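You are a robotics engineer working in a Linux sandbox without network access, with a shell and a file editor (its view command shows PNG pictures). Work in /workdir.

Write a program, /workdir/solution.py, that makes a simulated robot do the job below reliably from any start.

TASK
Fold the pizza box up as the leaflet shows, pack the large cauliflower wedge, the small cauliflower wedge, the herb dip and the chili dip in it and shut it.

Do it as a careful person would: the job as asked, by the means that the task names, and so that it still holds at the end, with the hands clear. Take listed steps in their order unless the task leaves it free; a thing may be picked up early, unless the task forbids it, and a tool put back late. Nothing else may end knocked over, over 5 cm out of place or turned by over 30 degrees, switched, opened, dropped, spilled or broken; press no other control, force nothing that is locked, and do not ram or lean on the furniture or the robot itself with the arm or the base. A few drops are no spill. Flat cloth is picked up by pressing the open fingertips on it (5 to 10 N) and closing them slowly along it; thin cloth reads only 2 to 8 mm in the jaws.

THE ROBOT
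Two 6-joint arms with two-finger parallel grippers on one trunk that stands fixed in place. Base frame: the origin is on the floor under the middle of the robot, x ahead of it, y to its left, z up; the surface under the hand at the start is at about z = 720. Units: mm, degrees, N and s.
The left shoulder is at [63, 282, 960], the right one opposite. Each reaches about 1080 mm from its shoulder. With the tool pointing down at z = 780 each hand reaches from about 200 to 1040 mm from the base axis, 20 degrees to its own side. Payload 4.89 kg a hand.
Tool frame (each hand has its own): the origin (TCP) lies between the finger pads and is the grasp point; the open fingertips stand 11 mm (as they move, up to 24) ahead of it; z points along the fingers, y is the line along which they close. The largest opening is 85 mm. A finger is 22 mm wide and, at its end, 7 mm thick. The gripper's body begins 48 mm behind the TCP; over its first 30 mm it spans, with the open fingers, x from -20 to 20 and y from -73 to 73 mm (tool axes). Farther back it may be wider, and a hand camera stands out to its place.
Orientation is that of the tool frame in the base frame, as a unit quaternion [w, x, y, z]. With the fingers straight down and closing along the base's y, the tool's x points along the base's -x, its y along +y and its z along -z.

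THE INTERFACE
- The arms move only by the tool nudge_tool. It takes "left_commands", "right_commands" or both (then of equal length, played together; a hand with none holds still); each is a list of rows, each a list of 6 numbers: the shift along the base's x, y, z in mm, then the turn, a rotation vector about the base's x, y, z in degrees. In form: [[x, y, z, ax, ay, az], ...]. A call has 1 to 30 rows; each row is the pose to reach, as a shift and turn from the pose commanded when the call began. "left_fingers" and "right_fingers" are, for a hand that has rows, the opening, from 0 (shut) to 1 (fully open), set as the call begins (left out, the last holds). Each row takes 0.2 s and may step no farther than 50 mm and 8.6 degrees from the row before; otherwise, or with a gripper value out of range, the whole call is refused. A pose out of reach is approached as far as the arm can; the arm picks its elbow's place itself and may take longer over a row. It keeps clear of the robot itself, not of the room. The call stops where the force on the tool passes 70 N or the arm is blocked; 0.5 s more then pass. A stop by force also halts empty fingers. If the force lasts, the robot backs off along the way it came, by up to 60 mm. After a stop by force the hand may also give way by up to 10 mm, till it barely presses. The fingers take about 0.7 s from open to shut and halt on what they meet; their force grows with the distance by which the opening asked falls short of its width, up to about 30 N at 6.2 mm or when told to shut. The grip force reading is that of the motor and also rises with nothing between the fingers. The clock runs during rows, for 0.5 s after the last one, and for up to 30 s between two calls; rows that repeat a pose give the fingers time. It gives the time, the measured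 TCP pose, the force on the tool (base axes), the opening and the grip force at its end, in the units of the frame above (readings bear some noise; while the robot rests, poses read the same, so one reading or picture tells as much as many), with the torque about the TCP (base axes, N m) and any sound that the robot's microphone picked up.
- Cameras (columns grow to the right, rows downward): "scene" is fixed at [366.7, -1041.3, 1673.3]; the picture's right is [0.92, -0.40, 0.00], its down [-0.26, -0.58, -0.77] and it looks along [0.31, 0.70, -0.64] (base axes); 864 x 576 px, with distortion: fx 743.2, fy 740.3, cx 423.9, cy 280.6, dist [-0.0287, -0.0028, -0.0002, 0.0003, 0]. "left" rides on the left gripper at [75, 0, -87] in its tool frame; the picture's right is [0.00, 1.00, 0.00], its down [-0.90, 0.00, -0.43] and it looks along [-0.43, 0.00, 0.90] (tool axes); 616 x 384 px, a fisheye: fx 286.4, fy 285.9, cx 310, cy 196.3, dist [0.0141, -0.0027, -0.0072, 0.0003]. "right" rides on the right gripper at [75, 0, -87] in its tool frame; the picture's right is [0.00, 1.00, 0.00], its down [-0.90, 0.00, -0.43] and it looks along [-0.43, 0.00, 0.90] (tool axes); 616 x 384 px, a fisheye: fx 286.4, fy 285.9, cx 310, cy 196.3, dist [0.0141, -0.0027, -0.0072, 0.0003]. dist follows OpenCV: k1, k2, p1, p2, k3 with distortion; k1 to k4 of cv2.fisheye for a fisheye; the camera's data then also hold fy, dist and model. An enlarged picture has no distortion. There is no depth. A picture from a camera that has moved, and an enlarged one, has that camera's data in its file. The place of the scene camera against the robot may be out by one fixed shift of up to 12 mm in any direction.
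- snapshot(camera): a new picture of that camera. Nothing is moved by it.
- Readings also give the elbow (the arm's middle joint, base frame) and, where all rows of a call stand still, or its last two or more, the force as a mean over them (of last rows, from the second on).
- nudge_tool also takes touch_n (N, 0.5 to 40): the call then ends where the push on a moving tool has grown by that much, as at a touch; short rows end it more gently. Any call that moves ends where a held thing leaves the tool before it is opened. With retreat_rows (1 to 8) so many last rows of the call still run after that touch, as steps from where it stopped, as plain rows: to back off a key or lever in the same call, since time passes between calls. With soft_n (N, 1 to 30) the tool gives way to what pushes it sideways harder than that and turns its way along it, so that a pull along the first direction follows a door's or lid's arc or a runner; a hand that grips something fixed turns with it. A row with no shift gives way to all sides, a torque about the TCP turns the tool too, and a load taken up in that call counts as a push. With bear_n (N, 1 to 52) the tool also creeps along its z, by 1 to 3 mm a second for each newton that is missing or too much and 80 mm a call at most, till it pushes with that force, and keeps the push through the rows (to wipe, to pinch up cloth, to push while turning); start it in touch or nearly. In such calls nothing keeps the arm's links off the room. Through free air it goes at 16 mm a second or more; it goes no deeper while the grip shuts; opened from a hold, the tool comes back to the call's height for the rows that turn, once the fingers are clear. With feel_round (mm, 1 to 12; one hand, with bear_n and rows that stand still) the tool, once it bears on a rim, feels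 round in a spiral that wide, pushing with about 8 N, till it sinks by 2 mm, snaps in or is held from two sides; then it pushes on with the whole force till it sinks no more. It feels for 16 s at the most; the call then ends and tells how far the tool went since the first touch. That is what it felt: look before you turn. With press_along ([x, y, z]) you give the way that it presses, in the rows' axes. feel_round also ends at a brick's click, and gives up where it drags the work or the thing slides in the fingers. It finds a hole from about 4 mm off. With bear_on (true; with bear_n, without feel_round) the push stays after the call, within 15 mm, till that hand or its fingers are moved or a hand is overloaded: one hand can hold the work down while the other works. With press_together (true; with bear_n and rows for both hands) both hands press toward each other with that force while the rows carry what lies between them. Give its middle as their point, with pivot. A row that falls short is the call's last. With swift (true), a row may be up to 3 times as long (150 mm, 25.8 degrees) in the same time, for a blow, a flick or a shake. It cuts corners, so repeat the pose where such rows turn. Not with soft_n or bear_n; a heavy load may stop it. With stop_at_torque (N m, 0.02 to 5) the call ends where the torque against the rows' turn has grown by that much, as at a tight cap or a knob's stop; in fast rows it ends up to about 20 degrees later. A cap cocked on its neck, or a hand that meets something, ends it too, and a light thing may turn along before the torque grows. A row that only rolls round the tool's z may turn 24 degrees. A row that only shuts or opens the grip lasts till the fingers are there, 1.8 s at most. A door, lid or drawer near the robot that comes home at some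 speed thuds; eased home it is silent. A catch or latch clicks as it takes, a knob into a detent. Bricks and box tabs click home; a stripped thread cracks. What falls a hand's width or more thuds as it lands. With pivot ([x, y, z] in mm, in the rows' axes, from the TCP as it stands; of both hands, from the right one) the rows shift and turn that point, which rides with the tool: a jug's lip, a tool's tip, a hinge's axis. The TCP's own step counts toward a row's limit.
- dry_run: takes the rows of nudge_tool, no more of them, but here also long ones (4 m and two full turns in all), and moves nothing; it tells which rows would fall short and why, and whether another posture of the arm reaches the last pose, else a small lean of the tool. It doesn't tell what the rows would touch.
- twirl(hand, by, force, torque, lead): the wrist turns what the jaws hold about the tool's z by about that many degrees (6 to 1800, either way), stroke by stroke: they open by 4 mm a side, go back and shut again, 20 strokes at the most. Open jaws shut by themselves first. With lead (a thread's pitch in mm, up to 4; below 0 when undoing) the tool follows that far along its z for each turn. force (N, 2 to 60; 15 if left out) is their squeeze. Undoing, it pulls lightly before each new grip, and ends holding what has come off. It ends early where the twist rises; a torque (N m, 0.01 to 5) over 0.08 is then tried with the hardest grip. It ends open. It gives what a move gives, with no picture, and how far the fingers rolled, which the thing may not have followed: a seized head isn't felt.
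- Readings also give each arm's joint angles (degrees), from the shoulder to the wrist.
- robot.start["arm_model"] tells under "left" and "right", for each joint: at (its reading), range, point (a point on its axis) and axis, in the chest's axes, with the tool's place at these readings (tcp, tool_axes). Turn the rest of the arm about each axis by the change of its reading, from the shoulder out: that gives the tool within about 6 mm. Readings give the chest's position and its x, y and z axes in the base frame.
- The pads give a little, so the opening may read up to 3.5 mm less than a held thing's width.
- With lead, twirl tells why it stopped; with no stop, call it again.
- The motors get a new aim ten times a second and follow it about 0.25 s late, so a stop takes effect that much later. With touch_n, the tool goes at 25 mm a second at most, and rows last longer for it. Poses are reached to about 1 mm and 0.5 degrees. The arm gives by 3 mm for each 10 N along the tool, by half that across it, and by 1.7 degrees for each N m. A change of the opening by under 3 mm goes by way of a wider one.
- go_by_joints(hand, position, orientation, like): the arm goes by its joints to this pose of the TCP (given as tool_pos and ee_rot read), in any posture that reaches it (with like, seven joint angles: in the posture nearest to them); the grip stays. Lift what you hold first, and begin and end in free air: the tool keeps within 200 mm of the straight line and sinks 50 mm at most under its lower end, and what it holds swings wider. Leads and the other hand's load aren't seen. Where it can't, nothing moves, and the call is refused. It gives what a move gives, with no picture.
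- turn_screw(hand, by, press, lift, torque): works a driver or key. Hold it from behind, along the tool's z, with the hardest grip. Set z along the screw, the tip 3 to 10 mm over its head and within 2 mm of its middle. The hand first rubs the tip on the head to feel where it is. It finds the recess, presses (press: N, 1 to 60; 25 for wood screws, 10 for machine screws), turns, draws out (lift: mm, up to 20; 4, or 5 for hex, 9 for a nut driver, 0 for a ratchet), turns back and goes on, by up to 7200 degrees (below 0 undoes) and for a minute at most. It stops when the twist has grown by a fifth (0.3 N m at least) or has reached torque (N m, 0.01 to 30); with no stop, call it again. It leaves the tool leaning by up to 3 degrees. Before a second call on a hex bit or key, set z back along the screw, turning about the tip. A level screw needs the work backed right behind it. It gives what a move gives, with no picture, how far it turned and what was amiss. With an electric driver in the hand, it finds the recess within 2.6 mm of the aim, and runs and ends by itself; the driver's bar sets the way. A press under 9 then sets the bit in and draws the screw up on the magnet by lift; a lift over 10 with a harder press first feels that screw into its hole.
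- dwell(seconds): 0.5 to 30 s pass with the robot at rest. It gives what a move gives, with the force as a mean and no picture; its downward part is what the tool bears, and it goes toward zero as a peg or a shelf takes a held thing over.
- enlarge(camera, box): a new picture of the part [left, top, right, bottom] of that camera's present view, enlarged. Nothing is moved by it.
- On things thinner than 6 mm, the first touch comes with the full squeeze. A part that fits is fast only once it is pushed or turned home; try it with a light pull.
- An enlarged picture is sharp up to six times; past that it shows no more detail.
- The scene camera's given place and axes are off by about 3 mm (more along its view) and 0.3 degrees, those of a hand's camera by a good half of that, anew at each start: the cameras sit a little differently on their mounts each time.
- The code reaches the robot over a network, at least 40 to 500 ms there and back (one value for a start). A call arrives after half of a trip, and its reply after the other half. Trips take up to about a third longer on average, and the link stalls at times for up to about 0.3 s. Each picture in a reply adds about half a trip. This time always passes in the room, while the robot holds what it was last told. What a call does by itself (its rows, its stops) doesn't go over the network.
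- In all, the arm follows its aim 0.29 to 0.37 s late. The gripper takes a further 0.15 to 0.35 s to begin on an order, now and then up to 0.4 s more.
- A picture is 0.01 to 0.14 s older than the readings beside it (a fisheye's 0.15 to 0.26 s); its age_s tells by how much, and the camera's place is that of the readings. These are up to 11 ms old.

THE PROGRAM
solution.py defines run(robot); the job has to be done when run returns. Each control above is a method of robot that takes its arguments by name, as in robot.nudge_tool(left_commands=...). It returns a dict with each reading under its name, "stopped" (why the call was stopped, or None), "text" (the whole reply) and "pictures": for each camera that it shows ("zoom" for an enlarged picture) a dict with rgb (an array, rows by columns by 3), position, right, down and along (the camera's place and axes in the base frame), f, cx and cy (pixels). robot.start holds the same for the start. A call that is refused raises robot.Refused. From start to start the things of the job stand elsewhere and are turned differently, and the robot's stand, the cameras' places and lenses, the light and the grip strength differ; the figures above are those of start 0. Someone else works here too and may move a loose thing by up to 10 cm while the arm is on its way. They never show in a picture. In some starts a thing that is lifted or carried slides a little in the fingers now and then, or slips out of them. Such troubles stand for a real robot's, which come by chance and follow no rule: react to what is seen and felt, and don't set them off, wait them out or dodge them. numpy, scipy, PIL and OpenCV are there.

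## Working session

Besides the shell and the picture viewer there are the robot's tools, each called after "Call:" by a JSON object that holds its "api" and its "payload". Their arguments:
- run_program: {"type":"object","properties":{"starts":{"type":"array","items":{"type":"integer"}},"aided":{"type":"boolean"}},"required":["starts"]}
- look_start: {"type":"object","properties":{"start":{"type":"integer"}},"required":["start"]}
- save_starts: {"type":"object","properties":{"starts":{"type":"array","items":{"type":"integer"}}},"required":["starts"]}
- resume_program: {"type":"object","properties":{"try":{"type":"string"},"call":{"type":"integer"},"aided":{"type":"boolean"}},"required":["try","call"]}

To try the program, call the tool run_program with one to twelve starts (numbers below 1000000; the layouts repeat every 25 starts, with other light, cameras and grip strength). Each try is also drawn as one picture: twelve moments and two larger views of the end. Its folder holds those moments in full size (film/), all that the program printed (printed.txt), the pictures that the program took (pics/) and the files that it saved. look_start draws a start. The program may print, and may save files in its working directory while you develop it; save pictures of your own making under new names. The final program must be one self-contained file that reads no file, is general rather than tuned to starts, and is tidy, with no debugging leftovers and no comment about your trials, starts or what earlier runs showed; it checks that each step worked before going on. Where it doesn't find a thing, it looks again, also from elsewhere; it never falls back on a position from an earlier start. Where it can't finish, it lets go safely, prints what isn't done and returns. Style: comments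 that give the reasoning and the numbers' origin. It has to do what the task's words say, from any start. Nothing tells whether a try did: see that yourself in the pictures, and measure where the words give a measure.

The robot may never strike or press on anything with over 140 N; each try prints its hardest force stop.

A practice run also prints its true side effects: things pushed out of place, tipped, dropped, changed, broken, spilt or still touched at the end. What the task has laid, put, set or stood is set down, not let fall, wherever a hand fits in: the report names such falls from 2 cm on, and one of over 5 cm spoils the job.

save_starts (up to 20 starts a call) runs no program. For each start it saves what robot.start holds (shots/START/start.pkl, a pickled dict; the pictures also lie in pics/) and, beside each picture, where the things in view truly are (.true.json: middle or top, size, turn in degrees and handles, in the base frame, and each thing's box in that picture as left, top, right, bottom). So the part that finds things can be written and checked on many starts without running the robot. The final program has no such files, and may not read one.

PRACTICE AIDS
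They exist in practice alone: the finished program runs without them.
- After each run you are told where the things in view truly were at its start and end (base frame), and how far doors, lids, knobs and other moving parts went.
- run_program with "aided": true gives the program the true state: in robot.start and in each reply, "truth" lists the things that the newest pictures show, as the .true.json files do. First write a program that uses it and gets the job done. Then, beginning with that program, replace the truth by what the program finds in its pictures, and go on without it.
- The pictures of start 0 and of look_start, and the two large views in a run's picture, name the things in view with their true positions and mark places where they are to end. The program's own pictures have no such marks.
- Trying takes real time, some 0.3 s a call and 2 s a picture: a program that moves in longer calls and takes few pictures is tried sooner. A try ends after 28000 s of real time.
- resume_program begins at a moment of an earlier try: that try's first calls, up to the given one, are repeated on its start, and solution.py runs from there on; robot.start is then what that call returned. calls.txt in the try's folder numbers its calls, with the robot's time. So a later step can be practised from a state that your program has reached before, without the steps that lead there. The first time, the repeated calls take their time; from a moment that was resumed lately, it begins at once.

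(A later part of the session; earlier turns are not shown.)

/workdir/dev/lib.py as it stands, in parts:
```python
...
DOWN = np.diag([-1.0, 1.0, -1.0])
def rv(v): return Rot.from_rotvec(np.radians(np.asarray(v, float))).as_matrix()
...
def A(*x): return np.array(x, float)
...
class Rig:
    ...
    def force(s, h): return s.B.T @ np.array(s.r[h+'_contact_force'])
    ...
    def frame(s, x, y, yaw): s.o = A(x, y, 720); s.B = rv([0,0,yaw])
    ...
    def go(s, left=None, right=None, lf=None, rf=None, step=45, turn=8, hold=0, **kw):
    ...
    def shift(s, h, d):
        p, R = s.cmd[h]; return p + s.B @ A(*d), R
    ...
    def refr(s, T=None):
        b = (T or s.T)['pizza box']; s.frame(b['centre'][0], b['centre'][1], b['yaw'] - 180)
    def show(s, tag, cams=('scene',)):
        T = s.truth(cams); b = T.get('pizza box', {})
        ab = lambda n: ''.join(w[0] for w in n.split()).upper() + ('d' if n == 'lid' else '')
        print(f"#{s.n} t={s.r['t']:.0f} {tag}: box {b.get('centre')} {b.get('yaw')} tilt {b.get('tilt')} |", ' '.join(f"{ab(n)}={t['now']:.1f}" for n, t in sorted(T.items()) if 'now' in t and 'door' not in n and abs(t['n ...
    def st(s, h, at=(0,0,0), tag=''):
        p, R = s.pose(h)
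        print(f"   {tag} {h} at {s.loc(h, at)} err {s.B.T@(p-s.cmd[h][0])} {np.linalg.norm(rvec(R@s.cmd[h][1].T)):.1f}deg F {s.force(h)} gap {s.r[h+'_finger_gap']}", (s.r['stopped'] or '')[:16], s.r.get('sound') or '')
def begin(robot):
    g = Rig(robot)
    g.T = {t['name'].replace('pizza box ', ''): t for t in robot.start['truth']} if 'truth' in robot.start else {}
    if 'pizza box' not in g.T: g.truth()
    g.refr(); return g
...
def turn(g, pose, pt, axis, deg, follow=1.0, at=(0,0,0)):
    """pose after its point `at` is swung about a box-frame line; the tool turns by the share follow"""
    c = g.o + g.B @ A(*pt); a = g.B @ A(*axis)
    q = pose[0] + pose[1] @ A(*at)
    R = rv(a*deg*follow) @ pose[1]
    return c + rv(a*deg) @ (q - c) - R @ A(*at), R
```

View /workdir/pics/a.png

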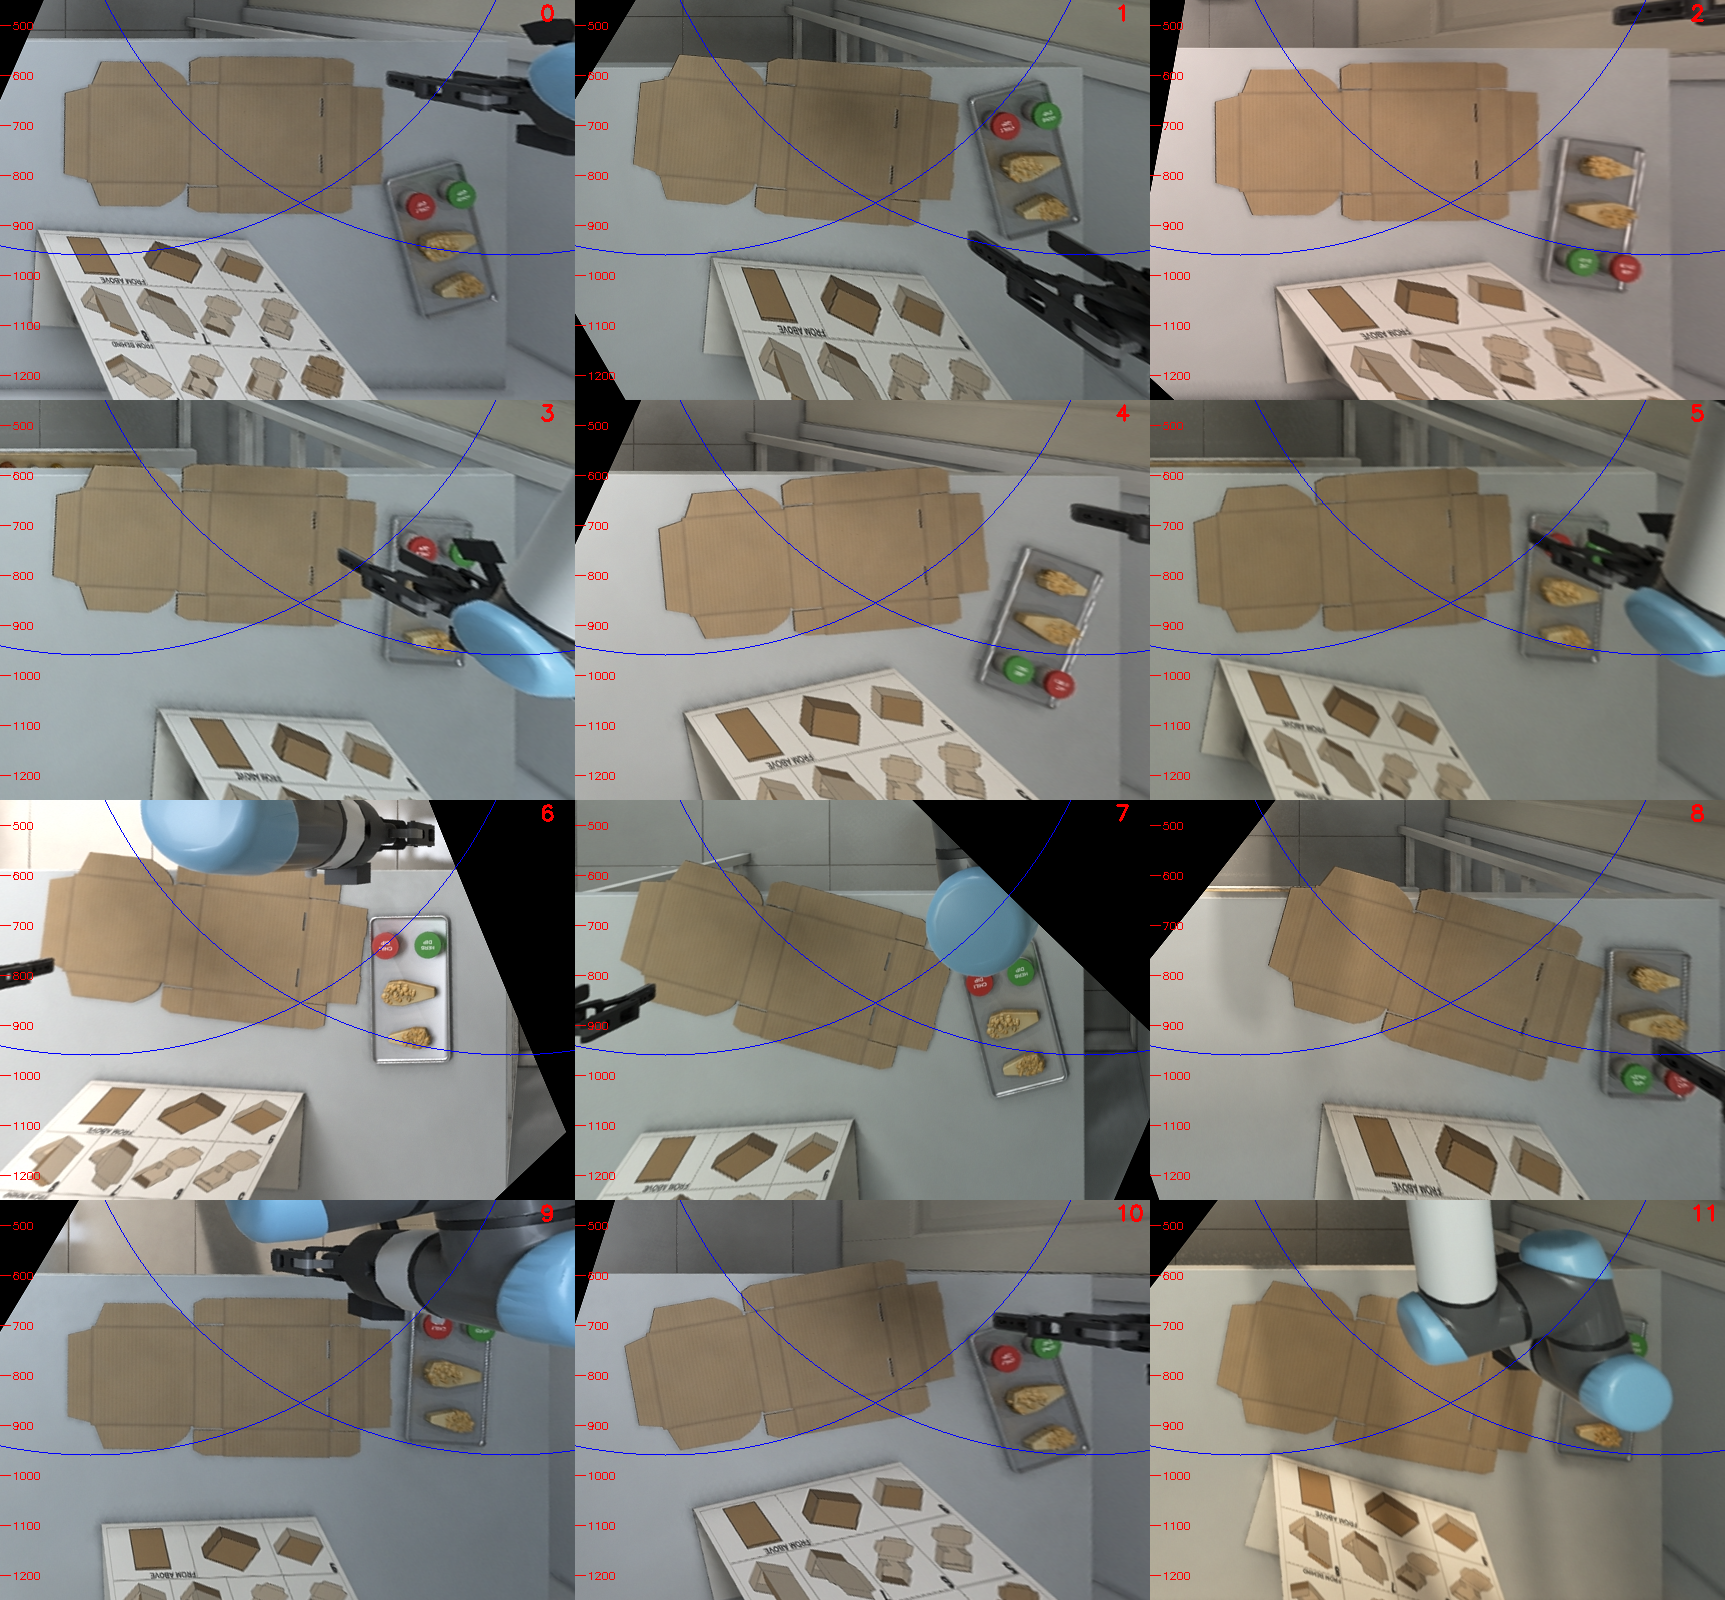

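```bash
cd /workdir
cat > dev/mk.sh <<'E'
#!/bin/sh
cd /workdir; cat dev/lib.py dev/steps.py dev/$1.py > solution.py
E
cat > dev/steps.py <<'E'
EDGE={(728,-59):528,(736,-64):585,(724,-69):545,(728,-89):585,(739,-22):595,(741,-101):595,(736,-89):592,(800,-81):632,(807,50):632,(789,-66):597,(738,-92):597,(819,-53):587}
YAW={'left':-90,'right':90}
def sin(d): return np.sin(np.radians(d))
def cos(d): return np.cos(np.radians(d))
def tiplen(gap): return 23.9-57*(1-np.sqrt(1-(gap/114-0.113)**2))
def pad(g,yaw,gap,d,out=0):
    """tool point: tip of the finger lying toward box direction d, on its inner face (+out)"""
    y=(rv([0,0,yaw])@DOWN)[:,1]
    return A(0,np.sign(y@A(*d))*(gap/2+out),tiplen(gap))
def mv(g,h,path,gap=None,**kw):
    if gap is not None: kw['lf' if h=='left' else 'rf']=gap/85
    return g.go(**{h:path},**kw)
def up(g,h,z=110):
    p=g.B.T@(g.cmd[h][0]-g.o)
    if p[2]<z: mv(g,h,g.shift(h,(0,0,z-p[2])))
def over(g,h,pose,gap=None,z=110,**kw):
    """up, across and down to pose"""
    top=lambda q:(A(q[0][0],q[0][1],max(q[0][2],720+z)),q[1])
    mv(g,h,[top(g.cmd[h])]) if g.cmd[h][0][2]<719+z else None
    mv(g,h,[top(pose),pose],gap,hold=1,**kw)
def press(g,h,p,lean,n,gap=55,yaw=None):
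    over(g,h,g.P((p[0],p[1],14),YAW[h] if yaw is None else yaw,lean,at=(0,0,tiplen(gap))),gap)
    mv(g,h,g.shift(h,(0,0,-20)),touch_n=3,step=3)
    bear(g,h,n)
def bear(g,h,n): mv(g,h,g.cmd[h],bear_n=n,bear_on=True,hold=5,press_along=[0,0,-1])
def drag(g,h,x,y,yaw,n=12):
    o=A(x,y,720); B=rv([0,0,yaw]); D=B@g.B.T
    bear(g,h,n); p,R=g.cmd[h]
    mv(g,h,(o+D@(p-g.o),D@R),bear_n=n,bear_on=True,press_along=[0,0,-1],step=12,turn=3)
    g.frame(x,y,yaw)
def look(g,tag=''):
    g.show(tag,('scene','left','right')); g.refr()
def edge_push(g,h,d,n):
    """touch the table, then push along d till the force is n"""
    d=A(*d)
    mv(g,h,g.shift(h,(0,0,-18)),touch_n=2,step=3)
    mv(g,h,g.shift(h,7*d+A(0,0,-1)))
    for i in range(12):
        mv(g,h,g.shift(h,1.5*d),hold=2)
        if -g.force(h)@d>n: return True
def side(g,s,v=-55):
    h='right'; at=pad(g,90,85,(s,0,0)); H=A(s*101.5,v,1.5); R=54.8
    P=lambda a,z,lean:g.P((s*(101.5+a),v,z),90,(s*lean,0),at=at)
    if s<0:
        over(g,h,P(R+8,-12,15),85)
        path=[P(R*cos(t)-3+(-13.5)*np.tan(np.radians(15))*-1*0-3.6*(1-t/90),R*sin(t)-12,15*min(1,(90-t)/40)) for t in range(0,57,8)]
    else:
        over(g,h,P(R+7,10,3),85)
        edge_push(g,h,(-s,0,0),12); g.st(h,at)
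        c0=g.cmd[h]
        path=[turn(g,c0,H,(0,-s,0),t,0,at) for t in range(8,49,8)]
        path=[(p+g.B@A(-s*0.75*(i+1),0,0),Q) for i,(p,Q) in enumerate(path)]
    mv(g,h,path+[P(15,38,3),P(0,37,3),P(-14,36,3),P(-26,35,3)],turn=8.5,hold=1)
    g.st(h,at); g.show('side')
    mv(g,h,[P(5,45,3),P(28,50,3),P(30,80,3)],step=25)
def ear(g,s,e,h,tilt=20,lean=5):
    yaw=YAW[h]; z=26
    a0=z*np.tan(np.radians(tilt))
    def P(a,b,gap,out): # a: inward from the side's crease, b: outward along v from the ear's crease
        return g.P((s*(101.5-a),e*(104.5+b),z),yaw,(s*lean,0),at=pad(g,yaw,gap,(-s,0,0),out))
    over(g,h,P(-a0-25,42,0,7),0)
    mv(g,h,[P(-a0,42,0,7),P(20,36,0,7),P(38,20,0,7),P(44,5,0,7)],step=12,hold=1); g.show('e1')
    mv(g,h,[P(38,5,30,0),P(38,5,62,0)],62,hold=2); g.show('e2')
    mv(g,h,[P(34,-15,62,0),P(26,-32,62,0)],step=12,hold=1); g.show('e3')
    mv(g,h,[P(14,-36,30,0),P(4,-36,8,0)],0,hold=4); g.st(h); g.show('e4')
    mv(g,h,[P(14,-36,30,0),P(30,-36,62,0)],62,hold=1)
    up(g,h)
E
cat > dev/e1.py <<'E'
def run(robot):
    g = begin(robot)
    ed=EDGE[(int(g.o[0]),int(g.o[1]))]
    press(g,'left',(0,45),(0,25),12)
    drag(g,'left',ed+115,g.o[1]-40,0); bear(g,'left',40); look(g,'drag')
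    side(g,-1); look(g,'near')
    side(g,1); look(g,'far')
    ear(g,-1,-1,'right'); look(g,'ear')
    ear(g,1,-1,'right'); look(g,'ear')
    print('done')
E
dev/mk.sh e1
```

```text
(no output)
```

Call:
{"api": "run_program", "payload": {"starts": [4], "aided": true}}

```text
start 4: the program ran to its end; ended at 77 s after 58 calls; force stops 0; side effects: pizza box is still touched; picture: runs/015_start4/film.png
truly, at the start (base frame, mm): pizza box middle [739.0, -22.0, 721.0], turned -175.0 degrees; large cauliflower wedge middle [879.0, 301.0, 734.0], turned 70.0 degrees; pizza box inside top [739.0, -24.0, 723.0], turned -175.0 degrees; small cauliflower wedge middle [797.0, 332.0, 734.0], turned -110.0 degrees; herb dip middle [955.0, 231.0, 734.0], turned 70.0 degrees; chili dip middle [983.0, 309.0, 734.0], turned 70.0 degrees; door lever middle [489.0, 672.0, 1021.0], turned to -0.0 degrees (shut 0.0, open 40.0); pizza box right back ear middle [622.0, -166.0, 721.0], turned to 0.0 degrees (shut 90.0, open 0.0); pizza box right side middle [610.0, -34.0, 721.0], turned to 0.0 degrees (shut 90.0, open 0.0); pizza box right lid wing middle [645.0, -299.0, 721.0], turned to 0.0 degrees (shut 90.0, open 0.0); pizza box back wall middle [751.0, -156.0, 721.0], turned to -0.0 degrees (shut 90.0, open 0.0); pizza box inner wall middle [721.0, 172.0, 721.0], turned to 0.0 degrees (shut 90.0, open 0.0); pizza box right front ear middle [598.0, 98.0, 721.0], turned to -0.0 degrees (shut 90.0, open 0.0); pizza box lid middle [763.0, -285.0, 721.0], turned to 0.0 degrees (shut 90.0, open 0.0); pizza box wall top middle [724.0, 142.0, 721.0], turned to -0.0 degrees (shut 90.0, open 0.0); pizza box front wall middle [726.0, 111.0, 721.0], turned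 to -0.0 degrees (shut 90.0, open 0.0)
truly, at the end (base frame, mm): pizza box middle [719.0, -60.0, 721.0], turned -176.0 degrees; large cauliflower wedge middle [879.0, 301.0, 734.0], turned 70.0 degrees; pizza box inside top [720.0, -62.0, 723.0], turned -176.0 degrees; herb dip middle [955.0, 231.0, 734.0], turned 70.0 degrees; pizza box left back ear middle [830.0, -152.0, 761.0], turned to 97.9 degrees (shut 90.0, open 0.0); pizza box front wall middle [710.0, 74.0, 722.0], turned to 0.0 degrees (shut 90.0, open 0.0); pizza box wall top middle [708.0, 105.0, 722.0], turned to -0.0 degrees (shut 90.0, open 0.0); pizza box left side middle [842.0, -52.0, 739.0], turned to 39.1 degrees (shut 90.0, open 0.0); pizza box right side middle [597.0, -68.0, 739.0], turned to 40.3 degrees (shut 90.0, open 0.0); pizza box right front ear middle [588.0, 64.0, 739.0], turned to 0.1 degrees (shut 90.0, open 0.0); pizza box inner wall middle [706.0, 135.0, 722.0], turned to -0.0 degrees (shut 90.0, open 0.0); pizza box left front ear middle [833.0, 80.0, 739.0], turned to 0.1 degrees (shut 90.0, open 0.0); pizza box back wall middle [728.0, -194.0, 721.0], turned to 0.1 degrees (shut 90.0, open 0.0); pizza box right back ear middle [623.0, -166.0, 761.0], turned to 98.4 degrees (shut 90.0, open 0.0); pizza box left lid wing middle [856.0, -319.0, 722.0], turned to 0.0 degrees (shut 90.0, open 0.0); pizza box lid middle [737.0, -323.0, 722.0], turned to -0.1 degrees (shut 90.0, open 0.0)
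truly, parts that move: door lever turns from 0 (shut) to 40 (open) degrees: -0 at the start, -0 to -0 on the way, -0 at the end; pizza box right back ear turns from 90 (shut) to 0 (open) degrees: 0 at the start, 0 to 172 on the way, 98.4 at the end; pizza box right side turns from 90 (shut) to 0 (open) degrees: 0 at the start, 0 to 125.1 on the way, 40.3 at the end; pizza box right lid wing turns from 90 (shut) to 0 (open) degrees: 0 at the start, 0 to 0 on the way, 0 at the end; pizza box back wall turns from 90 (shut) to 0 (open) degrees: -0 at the start, -0 to 0.1 on the way, 0.1 at the end; pizza box inner wall turns from 90 (shut) to 0 (open) degrees: 0 at the start, 0 to 0 on the way, -0 at the end; pizza box right front ear turns from 90 (shut) to 0 (open) degrees: -0 at the start, -0 to 0.1 on the way, 0.1 at the end; pizza box lid turns from 90 (shut) to 0 (open) degrees: 0 at the start, -0.1 to 0 on the way, -0.1 at the end
#9 t=14 drag: box [720.0, -60.0, 721.0] -176.0 tilt 0 | 
    right at [-77.4 -54.1  35.1] err [-1.8  0.8 -0.2] 0.3deg F [-5.3  0.8  0.7] gap 85.0  
#12 t=23 side: box [720.0, -60.0, 721.0] -176.0 tilt 0 | RS=125.1
#16 t=25 near: box [720.0, -60.0, 721.0] -176.0 tilt 0 | RS=64.4
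    right at [155.4 -56.    0.7] err [ 3.5 -1.   1.6] 0.4deg F [12.1 -1.7  0.3] gap 85.5  
    right at [ 76.9 -55.5  37.8] err [ 1.3 -0.6  2.4] 0.5deg F [3.  0.2 2.5] gap 85.1  
#25 t=40 side: box [719.0, -60.0, 721.0] -176.0 tilt 0 | LS=122.7 RS=64.4
#29 t=42 far: box [719.0, -60.0, 721.0] -176.0 tilt 0 | LS=62.7 RS=64.4
#33 t=50 e1: box [719.0, -60.0, 721.0] -176.0 tilt 0 | LS=62.7 RBE=99.6 RS=74.2
#35 t=52 e2: box [719.0, -60.0, 721.0] -176.0 tilt 0 | LS=62.7 RBE=122.5 RS=29.2
#37 t=54 e3: box [719.0, -60.0, 721.0] -176.0 tilt 0 | LS=62.7 RBE=172.0 RS=19.6
    right at [-103.9  -69.3   49.3] err [-0.3 -0.8 -0.1] 0.3deg F [0.7 0.4 0.3] gap 0.0  
#39 t=56 e4: box [719.0, -60.0, 721.0] -176.0 tilt 0 | LS=62.7 RBE=163.0 RS=39.4
#44 t=60 ear: box [719.0, -60.0, 721.0] -176.0 tilt 0 | LS=62.7 RBE=98.5 RS=40.3
#47 t=66 e1: box [719.0, -60.0, 721.0] -176.0 tilt 0 | LBE=98.9 LS=74.1 RBE=98.5 RS=40.3
#49 t=68 e2: box [719.0, -60.0, 721.0] -176.0 tilt 0 | LBE=139.9 LS=29.4 RBE=98.5 RS=40.3
#51 t=71 e3: box [719.0, -60.0, 721.0] -176.0 tilt 0 | LBE=172.0 LS=18.7 RBE=98.4 RS=40.3
    right at [102.7 -68.4  49. ] err [-0.9  0.1 -0.4] 0.3deg F [ 0.2 -1.  -0.2] gap 0.1  
#53 t=73 e4: box [719.0, -60.0, 721.0] -176.0 tilt 0 | LBE=162.6 LS=38.6 RBE=98.4 RS=40.3
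#58 t=76 ear: box [719.0, -60.0, 721.0] -176.0 tilt 0 | LBE=97.9 LS=39.1 RBE=98.4 RS=40.3
done
```

View /workdir/runs/015_start4/film.png

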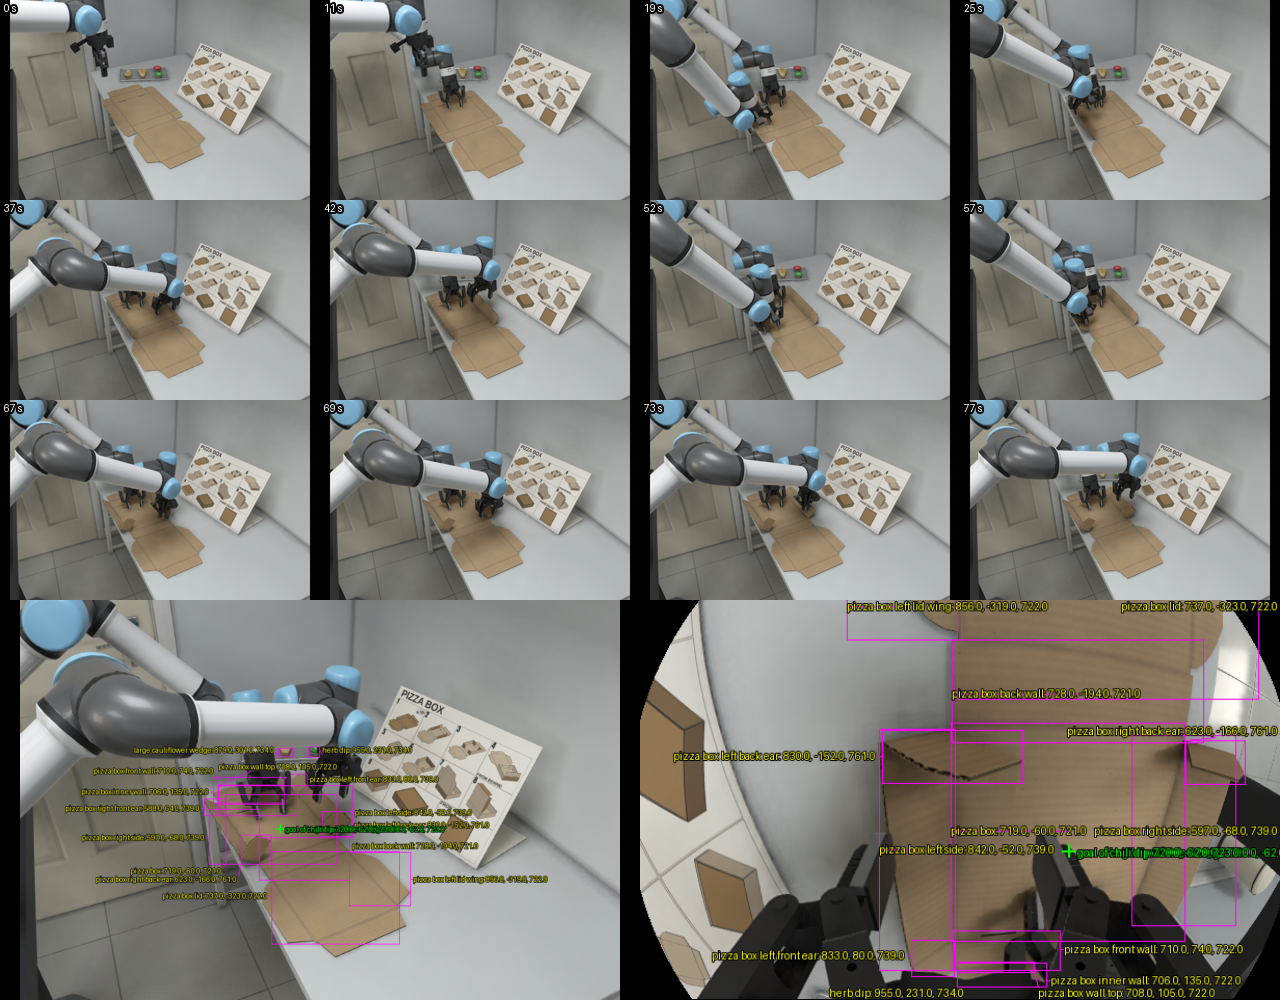

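```bash
cd /workdir
python3 - <<'E'
s=open('dev/steps.py').read()
i=s.index("def ear(")
s=s[:i]+'''def ear(g,s,e,h,last,tilt=25,lean=5):
    yaw=YAW[h]; z=26
    a0=z*np.tan(np.radians(tilt))
    def P(a,b,gap,out): # a: inward from the side's crease, b: outward along v from the ear's crease
        return g.P((s*(101.5-a),e*(104.5+b),z),yaw,(s*lean,0),at=pad(g,yaw,gap,(-s,0,0),out))
    over(g,h,P(-a0-25,42,0,7),0)
    mv(g,h,[P(-a0,42,0,7),P(20,36,0,7),P(36,24,0,7),P(42,16,0,7)],step=12,hold=1); g.show('e1')
    mv(g,h,[P(36,16,35,0),P(36,16,72,0)],72,hold=2); g.show('e2')
    mv(g,h,[P(35,-8,72,0)],step=12)
    mv(g,h,[P(33,-14,42,0)],42,hold=1); g.show('e3')
    mv(g,h,[P(28,-36,42,0)],step=12)
    mv(g,h,[P(last-6,-36,last,0)],last,hold=3); g.show('e4')
    mv(g,h,[P(18,-36,45,0),P(28,-36,65,0)],65,hold=1)
    up(g,h)
def slide(g,x,y,yaw):
    pts={'left':((0,45),(0,25)),'right':((0,-250),(0,-10))}
    at=(0,0,tiplen(55))
    ps={h:g.P((*p,14),YAW[h],l,at=at) for h,(p,l) in pts.items()}
    top=lambda q:(q[0]+A(0,0,100),q[1])
    g.go(**{h:[top(p),p] for h,p in ps.items()},lf=55/85,rf=55/85,hold=1)
    for h in ps: mv(g,h,g.shift(h,(0,0,-20)),touch_n=3,step=3)
    g.go(**{h:g.shift(h,(0,0,-3)) for h in ps},hold=2); g.st('left'); g.st('right')
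    o=A(x,y,720); B=rv([0,0,yaw]); D=B@g.B.T
    g.go(**{h:(o+D@(g.cmd[h][0]-g.o),D@g.cmd[h][1]) for h in ps},step=12,turn=3,hold=2); g.st('left'); g.st('right')
    g.frame(x,y,yaw)
    g.go(**{h:g.shift(h,(0,0,15)) for h in ps})
def park(g,h):
    e=1 if h=='left' else -1
    over(g,h,g.P((0,e*190,130),YAW[h],(0,e*15)))
'''
open('dev/steps.py','w').write(s)
E
cat > dev/e1.py <<'E'
def run(robot):
    g = begin(robot)
    ed=EDGE[(int(g.o[0]),int(g.o[1]))]
    slide(g,ed+115,g.o[1]-40,0); look(g,'slide')
    press(g,'left',(0,45),(0,25),40); look(g,'drag')
    side(g,-1)
    side(g,1); look(g,'far')
    ear(g,-1,-1,'right',9)
    ear(g,1,-1,'right',9); look(g,'ear')
    park(g,'left'); press(g,'right',(0,-40),(0,-25),30); look(g)
    ear(g,-1,1,'left',17)
    ear(g,1,1,'left',17); look(g,'ear')
    print('done')
E
dev/mk.sh e1
```

```text
(no output)
```

Call:
{"api": "run_program", "payload": {"starts": [4], "aided": true}}

```text
start 4: the program ran to its end; ended at 137 s after 100 calls; force stops 0; side effects: pizza box is still touched; picture: runs/016_start4/film.png
truly, at the start (base frame, mm): pizza box middle [739.0, -22.0, 721.0], turned -175.0 degrees; large cauliflower wedge middle [879.0, 301.0, 734.0], turned 70.0 degrees; pizza box inside top [739.0, -24.0, 723.0], turned -175.0 degrees; small cauliflower wedge middle [797.0, 332.0, 734.0], turned -110.0 degrees; herb dip middle [955.0, 231.0, 734.0], turned 70.0 degrees; chili dip middle [983.0, 309.0, 734.0], turned 70.0 degrees; door lever middle [489.0, 672.0, 1021.0], turned to -0.0 degrees (shut 0.0, open 40.0); pizza box right back ear middle [622.0, -166.0, 721.0], turned to 0.0 degrees (shut 90.0, open 0.0); pizza box right side middle [610.0, -34.0, 721.0], turned to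 0.0 degrees (shut 90.0, open 0.0); pizza box right lid wing middle [645.0, -299.0, 721.0], turned to 0.0 degrees (shut 90.0, open 0.0); pizza box back wall middle [751.0, -156.0, 721.0], turned to -0.0 degrees (shut 90.0, open 0.0); pizza box inner wall middle [721.0, 172.0, 721.0], turned to 0.0 degrees (shut 90.0, open 0.0); pizza box right front ear middle [598.0, 98.0, 721.0], turned to -0.0 degrees (shut 90.0, open 0.0); pizza box lid middle [763.0, -285.0, 721.0], turned to 0.0 degrees (shut 90.0, open 0.0); pizza box wall top middle [724.0, 142.0, 721.0], turned to -0.0 degrees (shut 90.0, open 0.0); pizza box front wall middle [726.0, 111.0, 721.0], turned to -0.0 degrees (shut 90.0, open 0.0)
truly, at the end (base frame, mm): pizza box middle [725.0, -55.0, 721.0], turned -178.0 degrees; large cauliflower wedge middle [879.0, 301.0, 734.0], turned 70.0 degrees; pizza box inside top [725.0, -57.0, 723.0], turned -178.0 degrees; small cauliflower wedge middle [797.0, 332.0, 734.0], turned -110.0 degrees; herb dip middle [955.0, 231.0, 734.0], turned 70.0 degrees; pizza box left front ear middle [811.0, 54.0, 760.0], turned to 87.1 degrees (shut 90.0, open 0.0); pizza box back wall middle [730.0, -189.0, 721.0], turned to 0.1 degrees (shut 90.0, open 0.0); pizza box right back ear middle [638.0, -161.0, 760.0], turned to 92.6 degrees (shut 90.0, open 0.0); pizza box left back ear middle [820.0, -153.0, 760.0], turned to 92.9 degrees (shut 90.0, open 0.0); pizza box left side middle [840.0, -50.0, 745.0], turned to 58.7 degrees (shut 90.0, open 0.0); pizza box right side middle [609.0, -60.0, 745.0], turned to 58.4 degrees (shut 90.0, open 0.0); pizza box front wall middle [719.0, 79.0, 722.0], turned to 0.0 degrees (shut 90.0, open 0.0); pizza box right front ear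 middle [629.0, 45.0, 760.0], turned to 87.8 degrees (shut 90.0, open 0.0); pizza box wall top middle [717.0, 110.0, 722.0], turned to -0.0 degrees (shut 90.0, open 0.0); pizza box inner wall middle [716.0, 140.0, 722.0], turned to -0.0 degrees (shut 90.0, open 0.0); pizza box lid middle [736.0, -318.0, 722.0], turned to -0.1 degrees (shut 90.0, open 0.0)
truly, parts that move: door lever turns from 0 (shut) to 40 (open) degrees: -0 at the start, -0 to -0 on the way, -0 at the end; pizza box right back ear turns from 90 (shut) to 0 (open) degrees: 0 at the start, 0 to 172 on the way, 92.6 at the end; pizza box right side turns from 90 (shut) to 0 (open) degrees: 0 at the start, 0 to 122.7 on the way, 58.4 at the end; pizza box right lid wing turns from 90 (shut) to 0 (open) degrees: 0 at the start, 0 to 0.1 on the way, 0.1 at the end; pizza box back wall turns from 90 (shut) to 0 (open) degrees: -0 at the start, -0 to 0.1 on the way, 0.1 at the end; pizza box inner wall turns from 90 (shut) to 0 (open) degrees: 0 at the start, 0 to 0 on the way, -0 at the end; pizza box right front ear turns from 90 (shut) to 0 (open) degrees: -0 at the start, -0 to 165.8 on the way, 87.8 at the end; pizza box lid turns from 90 (shut) to 0 (open) degrees: 0 at the start, -0.1 to 0 on the way, -0.1 at the end
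: box [723.0, -55.0, 722.0] -178.0 tilt 0 | 
#16 t=21 drag: box [723.0, -55.0, 721.0] -178.0 tilt 0 | 
    right at [-77.2 -56.1  35.1] err [-1.5 -1.  -0.3] 0.5deg F [-4.9  1.2 -0.2] gap 85.4  
#20 t=31 side: box [725.0, -55.0, 721.0] -177.0 tilt 0 | RS=122.7
    right at [157.7 -55.8   0.2] err [ 3.6 -1.   0.8] 0.5deg F [12.5 -0.2  1.3] gap 85.7  
    right at [ 76.2 -55.2  36.2] err [ 0.6 -0.2  0.9] 0.4deg F [ 3.1 -1.1  2.4] gap 85.1  
#29 t=46 side: box [724.0, -55.0, 721.0] -178.0 tilt 0 | LS=127.2 RS=63.1
#33 t=48 far: box [724.0, -55.0, 721.0] -178.0 tilt 0 | LS=65.3 RS=63.1
#37 t=55 e1: box [724.0, -55.0, 721.0] -178.0 tilt 0 | LS=65.3 RBE=85.1 RS=76.4
#39 t=58 e2: box [724.0, -55.0, 721.0] -178.0 tilt 0 | LS=65.3 RBE=84.7 RS=71.4
#42 t=61 e3: box [724.0, -55.0, 721.0] -178.0 tilt 0 | LS=65.3 RBE=125.9 RS=78.9
#45 t=65 e4: box [724.0, -55.0, 721.0] -178.0 tilt 0 | LS=65.3 RBE=172.0 RS=80.7
#50 t=74 e1: box [724.0, -55.0, 721.0] -178.0 tilt 0 | LBE=83.7 LS=79.0 RBE=92.6 RS=58.2
#52 t=76 e2: box [724.0, -55.0, 721.0] -178.0 tilt 0 | LBE=84.3 LS=72.5 RBE=92.6 RS=58.2
#55 t=80 e3: box [724.0, -55.0, 721.0] -178.0 tilt 0 | LBE=122.0 LS=80.5 RBE=92.6 RS=58.2
#58 t=84 e4: box [724.0, -55.0, 721.0] -178.0 tilt 0 | LBE=172.0 LS=83.5 RBE=92.6 RS=58.2
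#63 t=87 ear: box [724.0, -55.0, 721.0] -178.0 tilt 0 | LBE=92.9 LS=60.4 RBE=92.6 RS=58.2
STOP stopped in row 2 (left hand): the held thing left the tool; the commanded pose is now the measured one
#71 t=98 : box [724.0, -55.0, 721.0] -178.0 tilt 0 | LBE=92.9 LS=60.4 RBE=92.6 RS=58.2
#74 t=105 e1: box [724.0, -55.0, 721.0] -178.0 tilt 0 | LBE=92.9 LS=60.4 RBE=92.6 RFE=85.1 RS=74.4
#76 t=107 e2: box [724.0, -55.0, 721.0] -178.0 tilt 0 | LBE=92.9 LS=60.4 RBE=92.6 RFE=84.7 RS=63.7
#79 t=111 e3: box [724.0, -55.0, 721.0] -178.0 tilt 0 | LBE=92.9 LS=60.4 RBE=92.6 RFE=124.1 RS=78.0
#82 t=115 e4: box [724.0, -55.0, 721.0] -178.0 tilt 0 | LBE=92.9 LS=60.4 RBE=92.6 RFE=165.8 RS=82.4
#87 t=124 e1: box [724.0, -55.0, 721.0] -178.0 tilt 0 | LBE=92.9 LFE=85.8 LS=75.8 RBE=92.6 RFE=87.8 RS=58.4
#89 t=126 e2: box [724.0, -55.0, 721.0] -178.0 tilt 0 | LBE=92.9 LFE=86.3 LS=70.6 RBE=92.6 RFE=87.8 RS=58.4
#92 t=129 e3: box [724.0, -55.0, 721.0] -178.0 tilt 0 | LBE=92.9 LFE=125.9 LS=78.9 RBE=92.6 RFE=87.8 RS=58.4
#95 t=133 e4: box [724.0, -55.0, 721.0] -178.0 tilt 0 | LBE=92.9 LFE=163.9 LS=82.7 RBE=92.6 RFE=87.8 RS=58.4
#100 t=136 ear: box [725.0, -55.0, 721.0] -178.0 tilt 0 | LBE=92.9 LFE=87.1 LS=58.7 RBE=92.6 RFE=87.8 RS=58.4
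done
```

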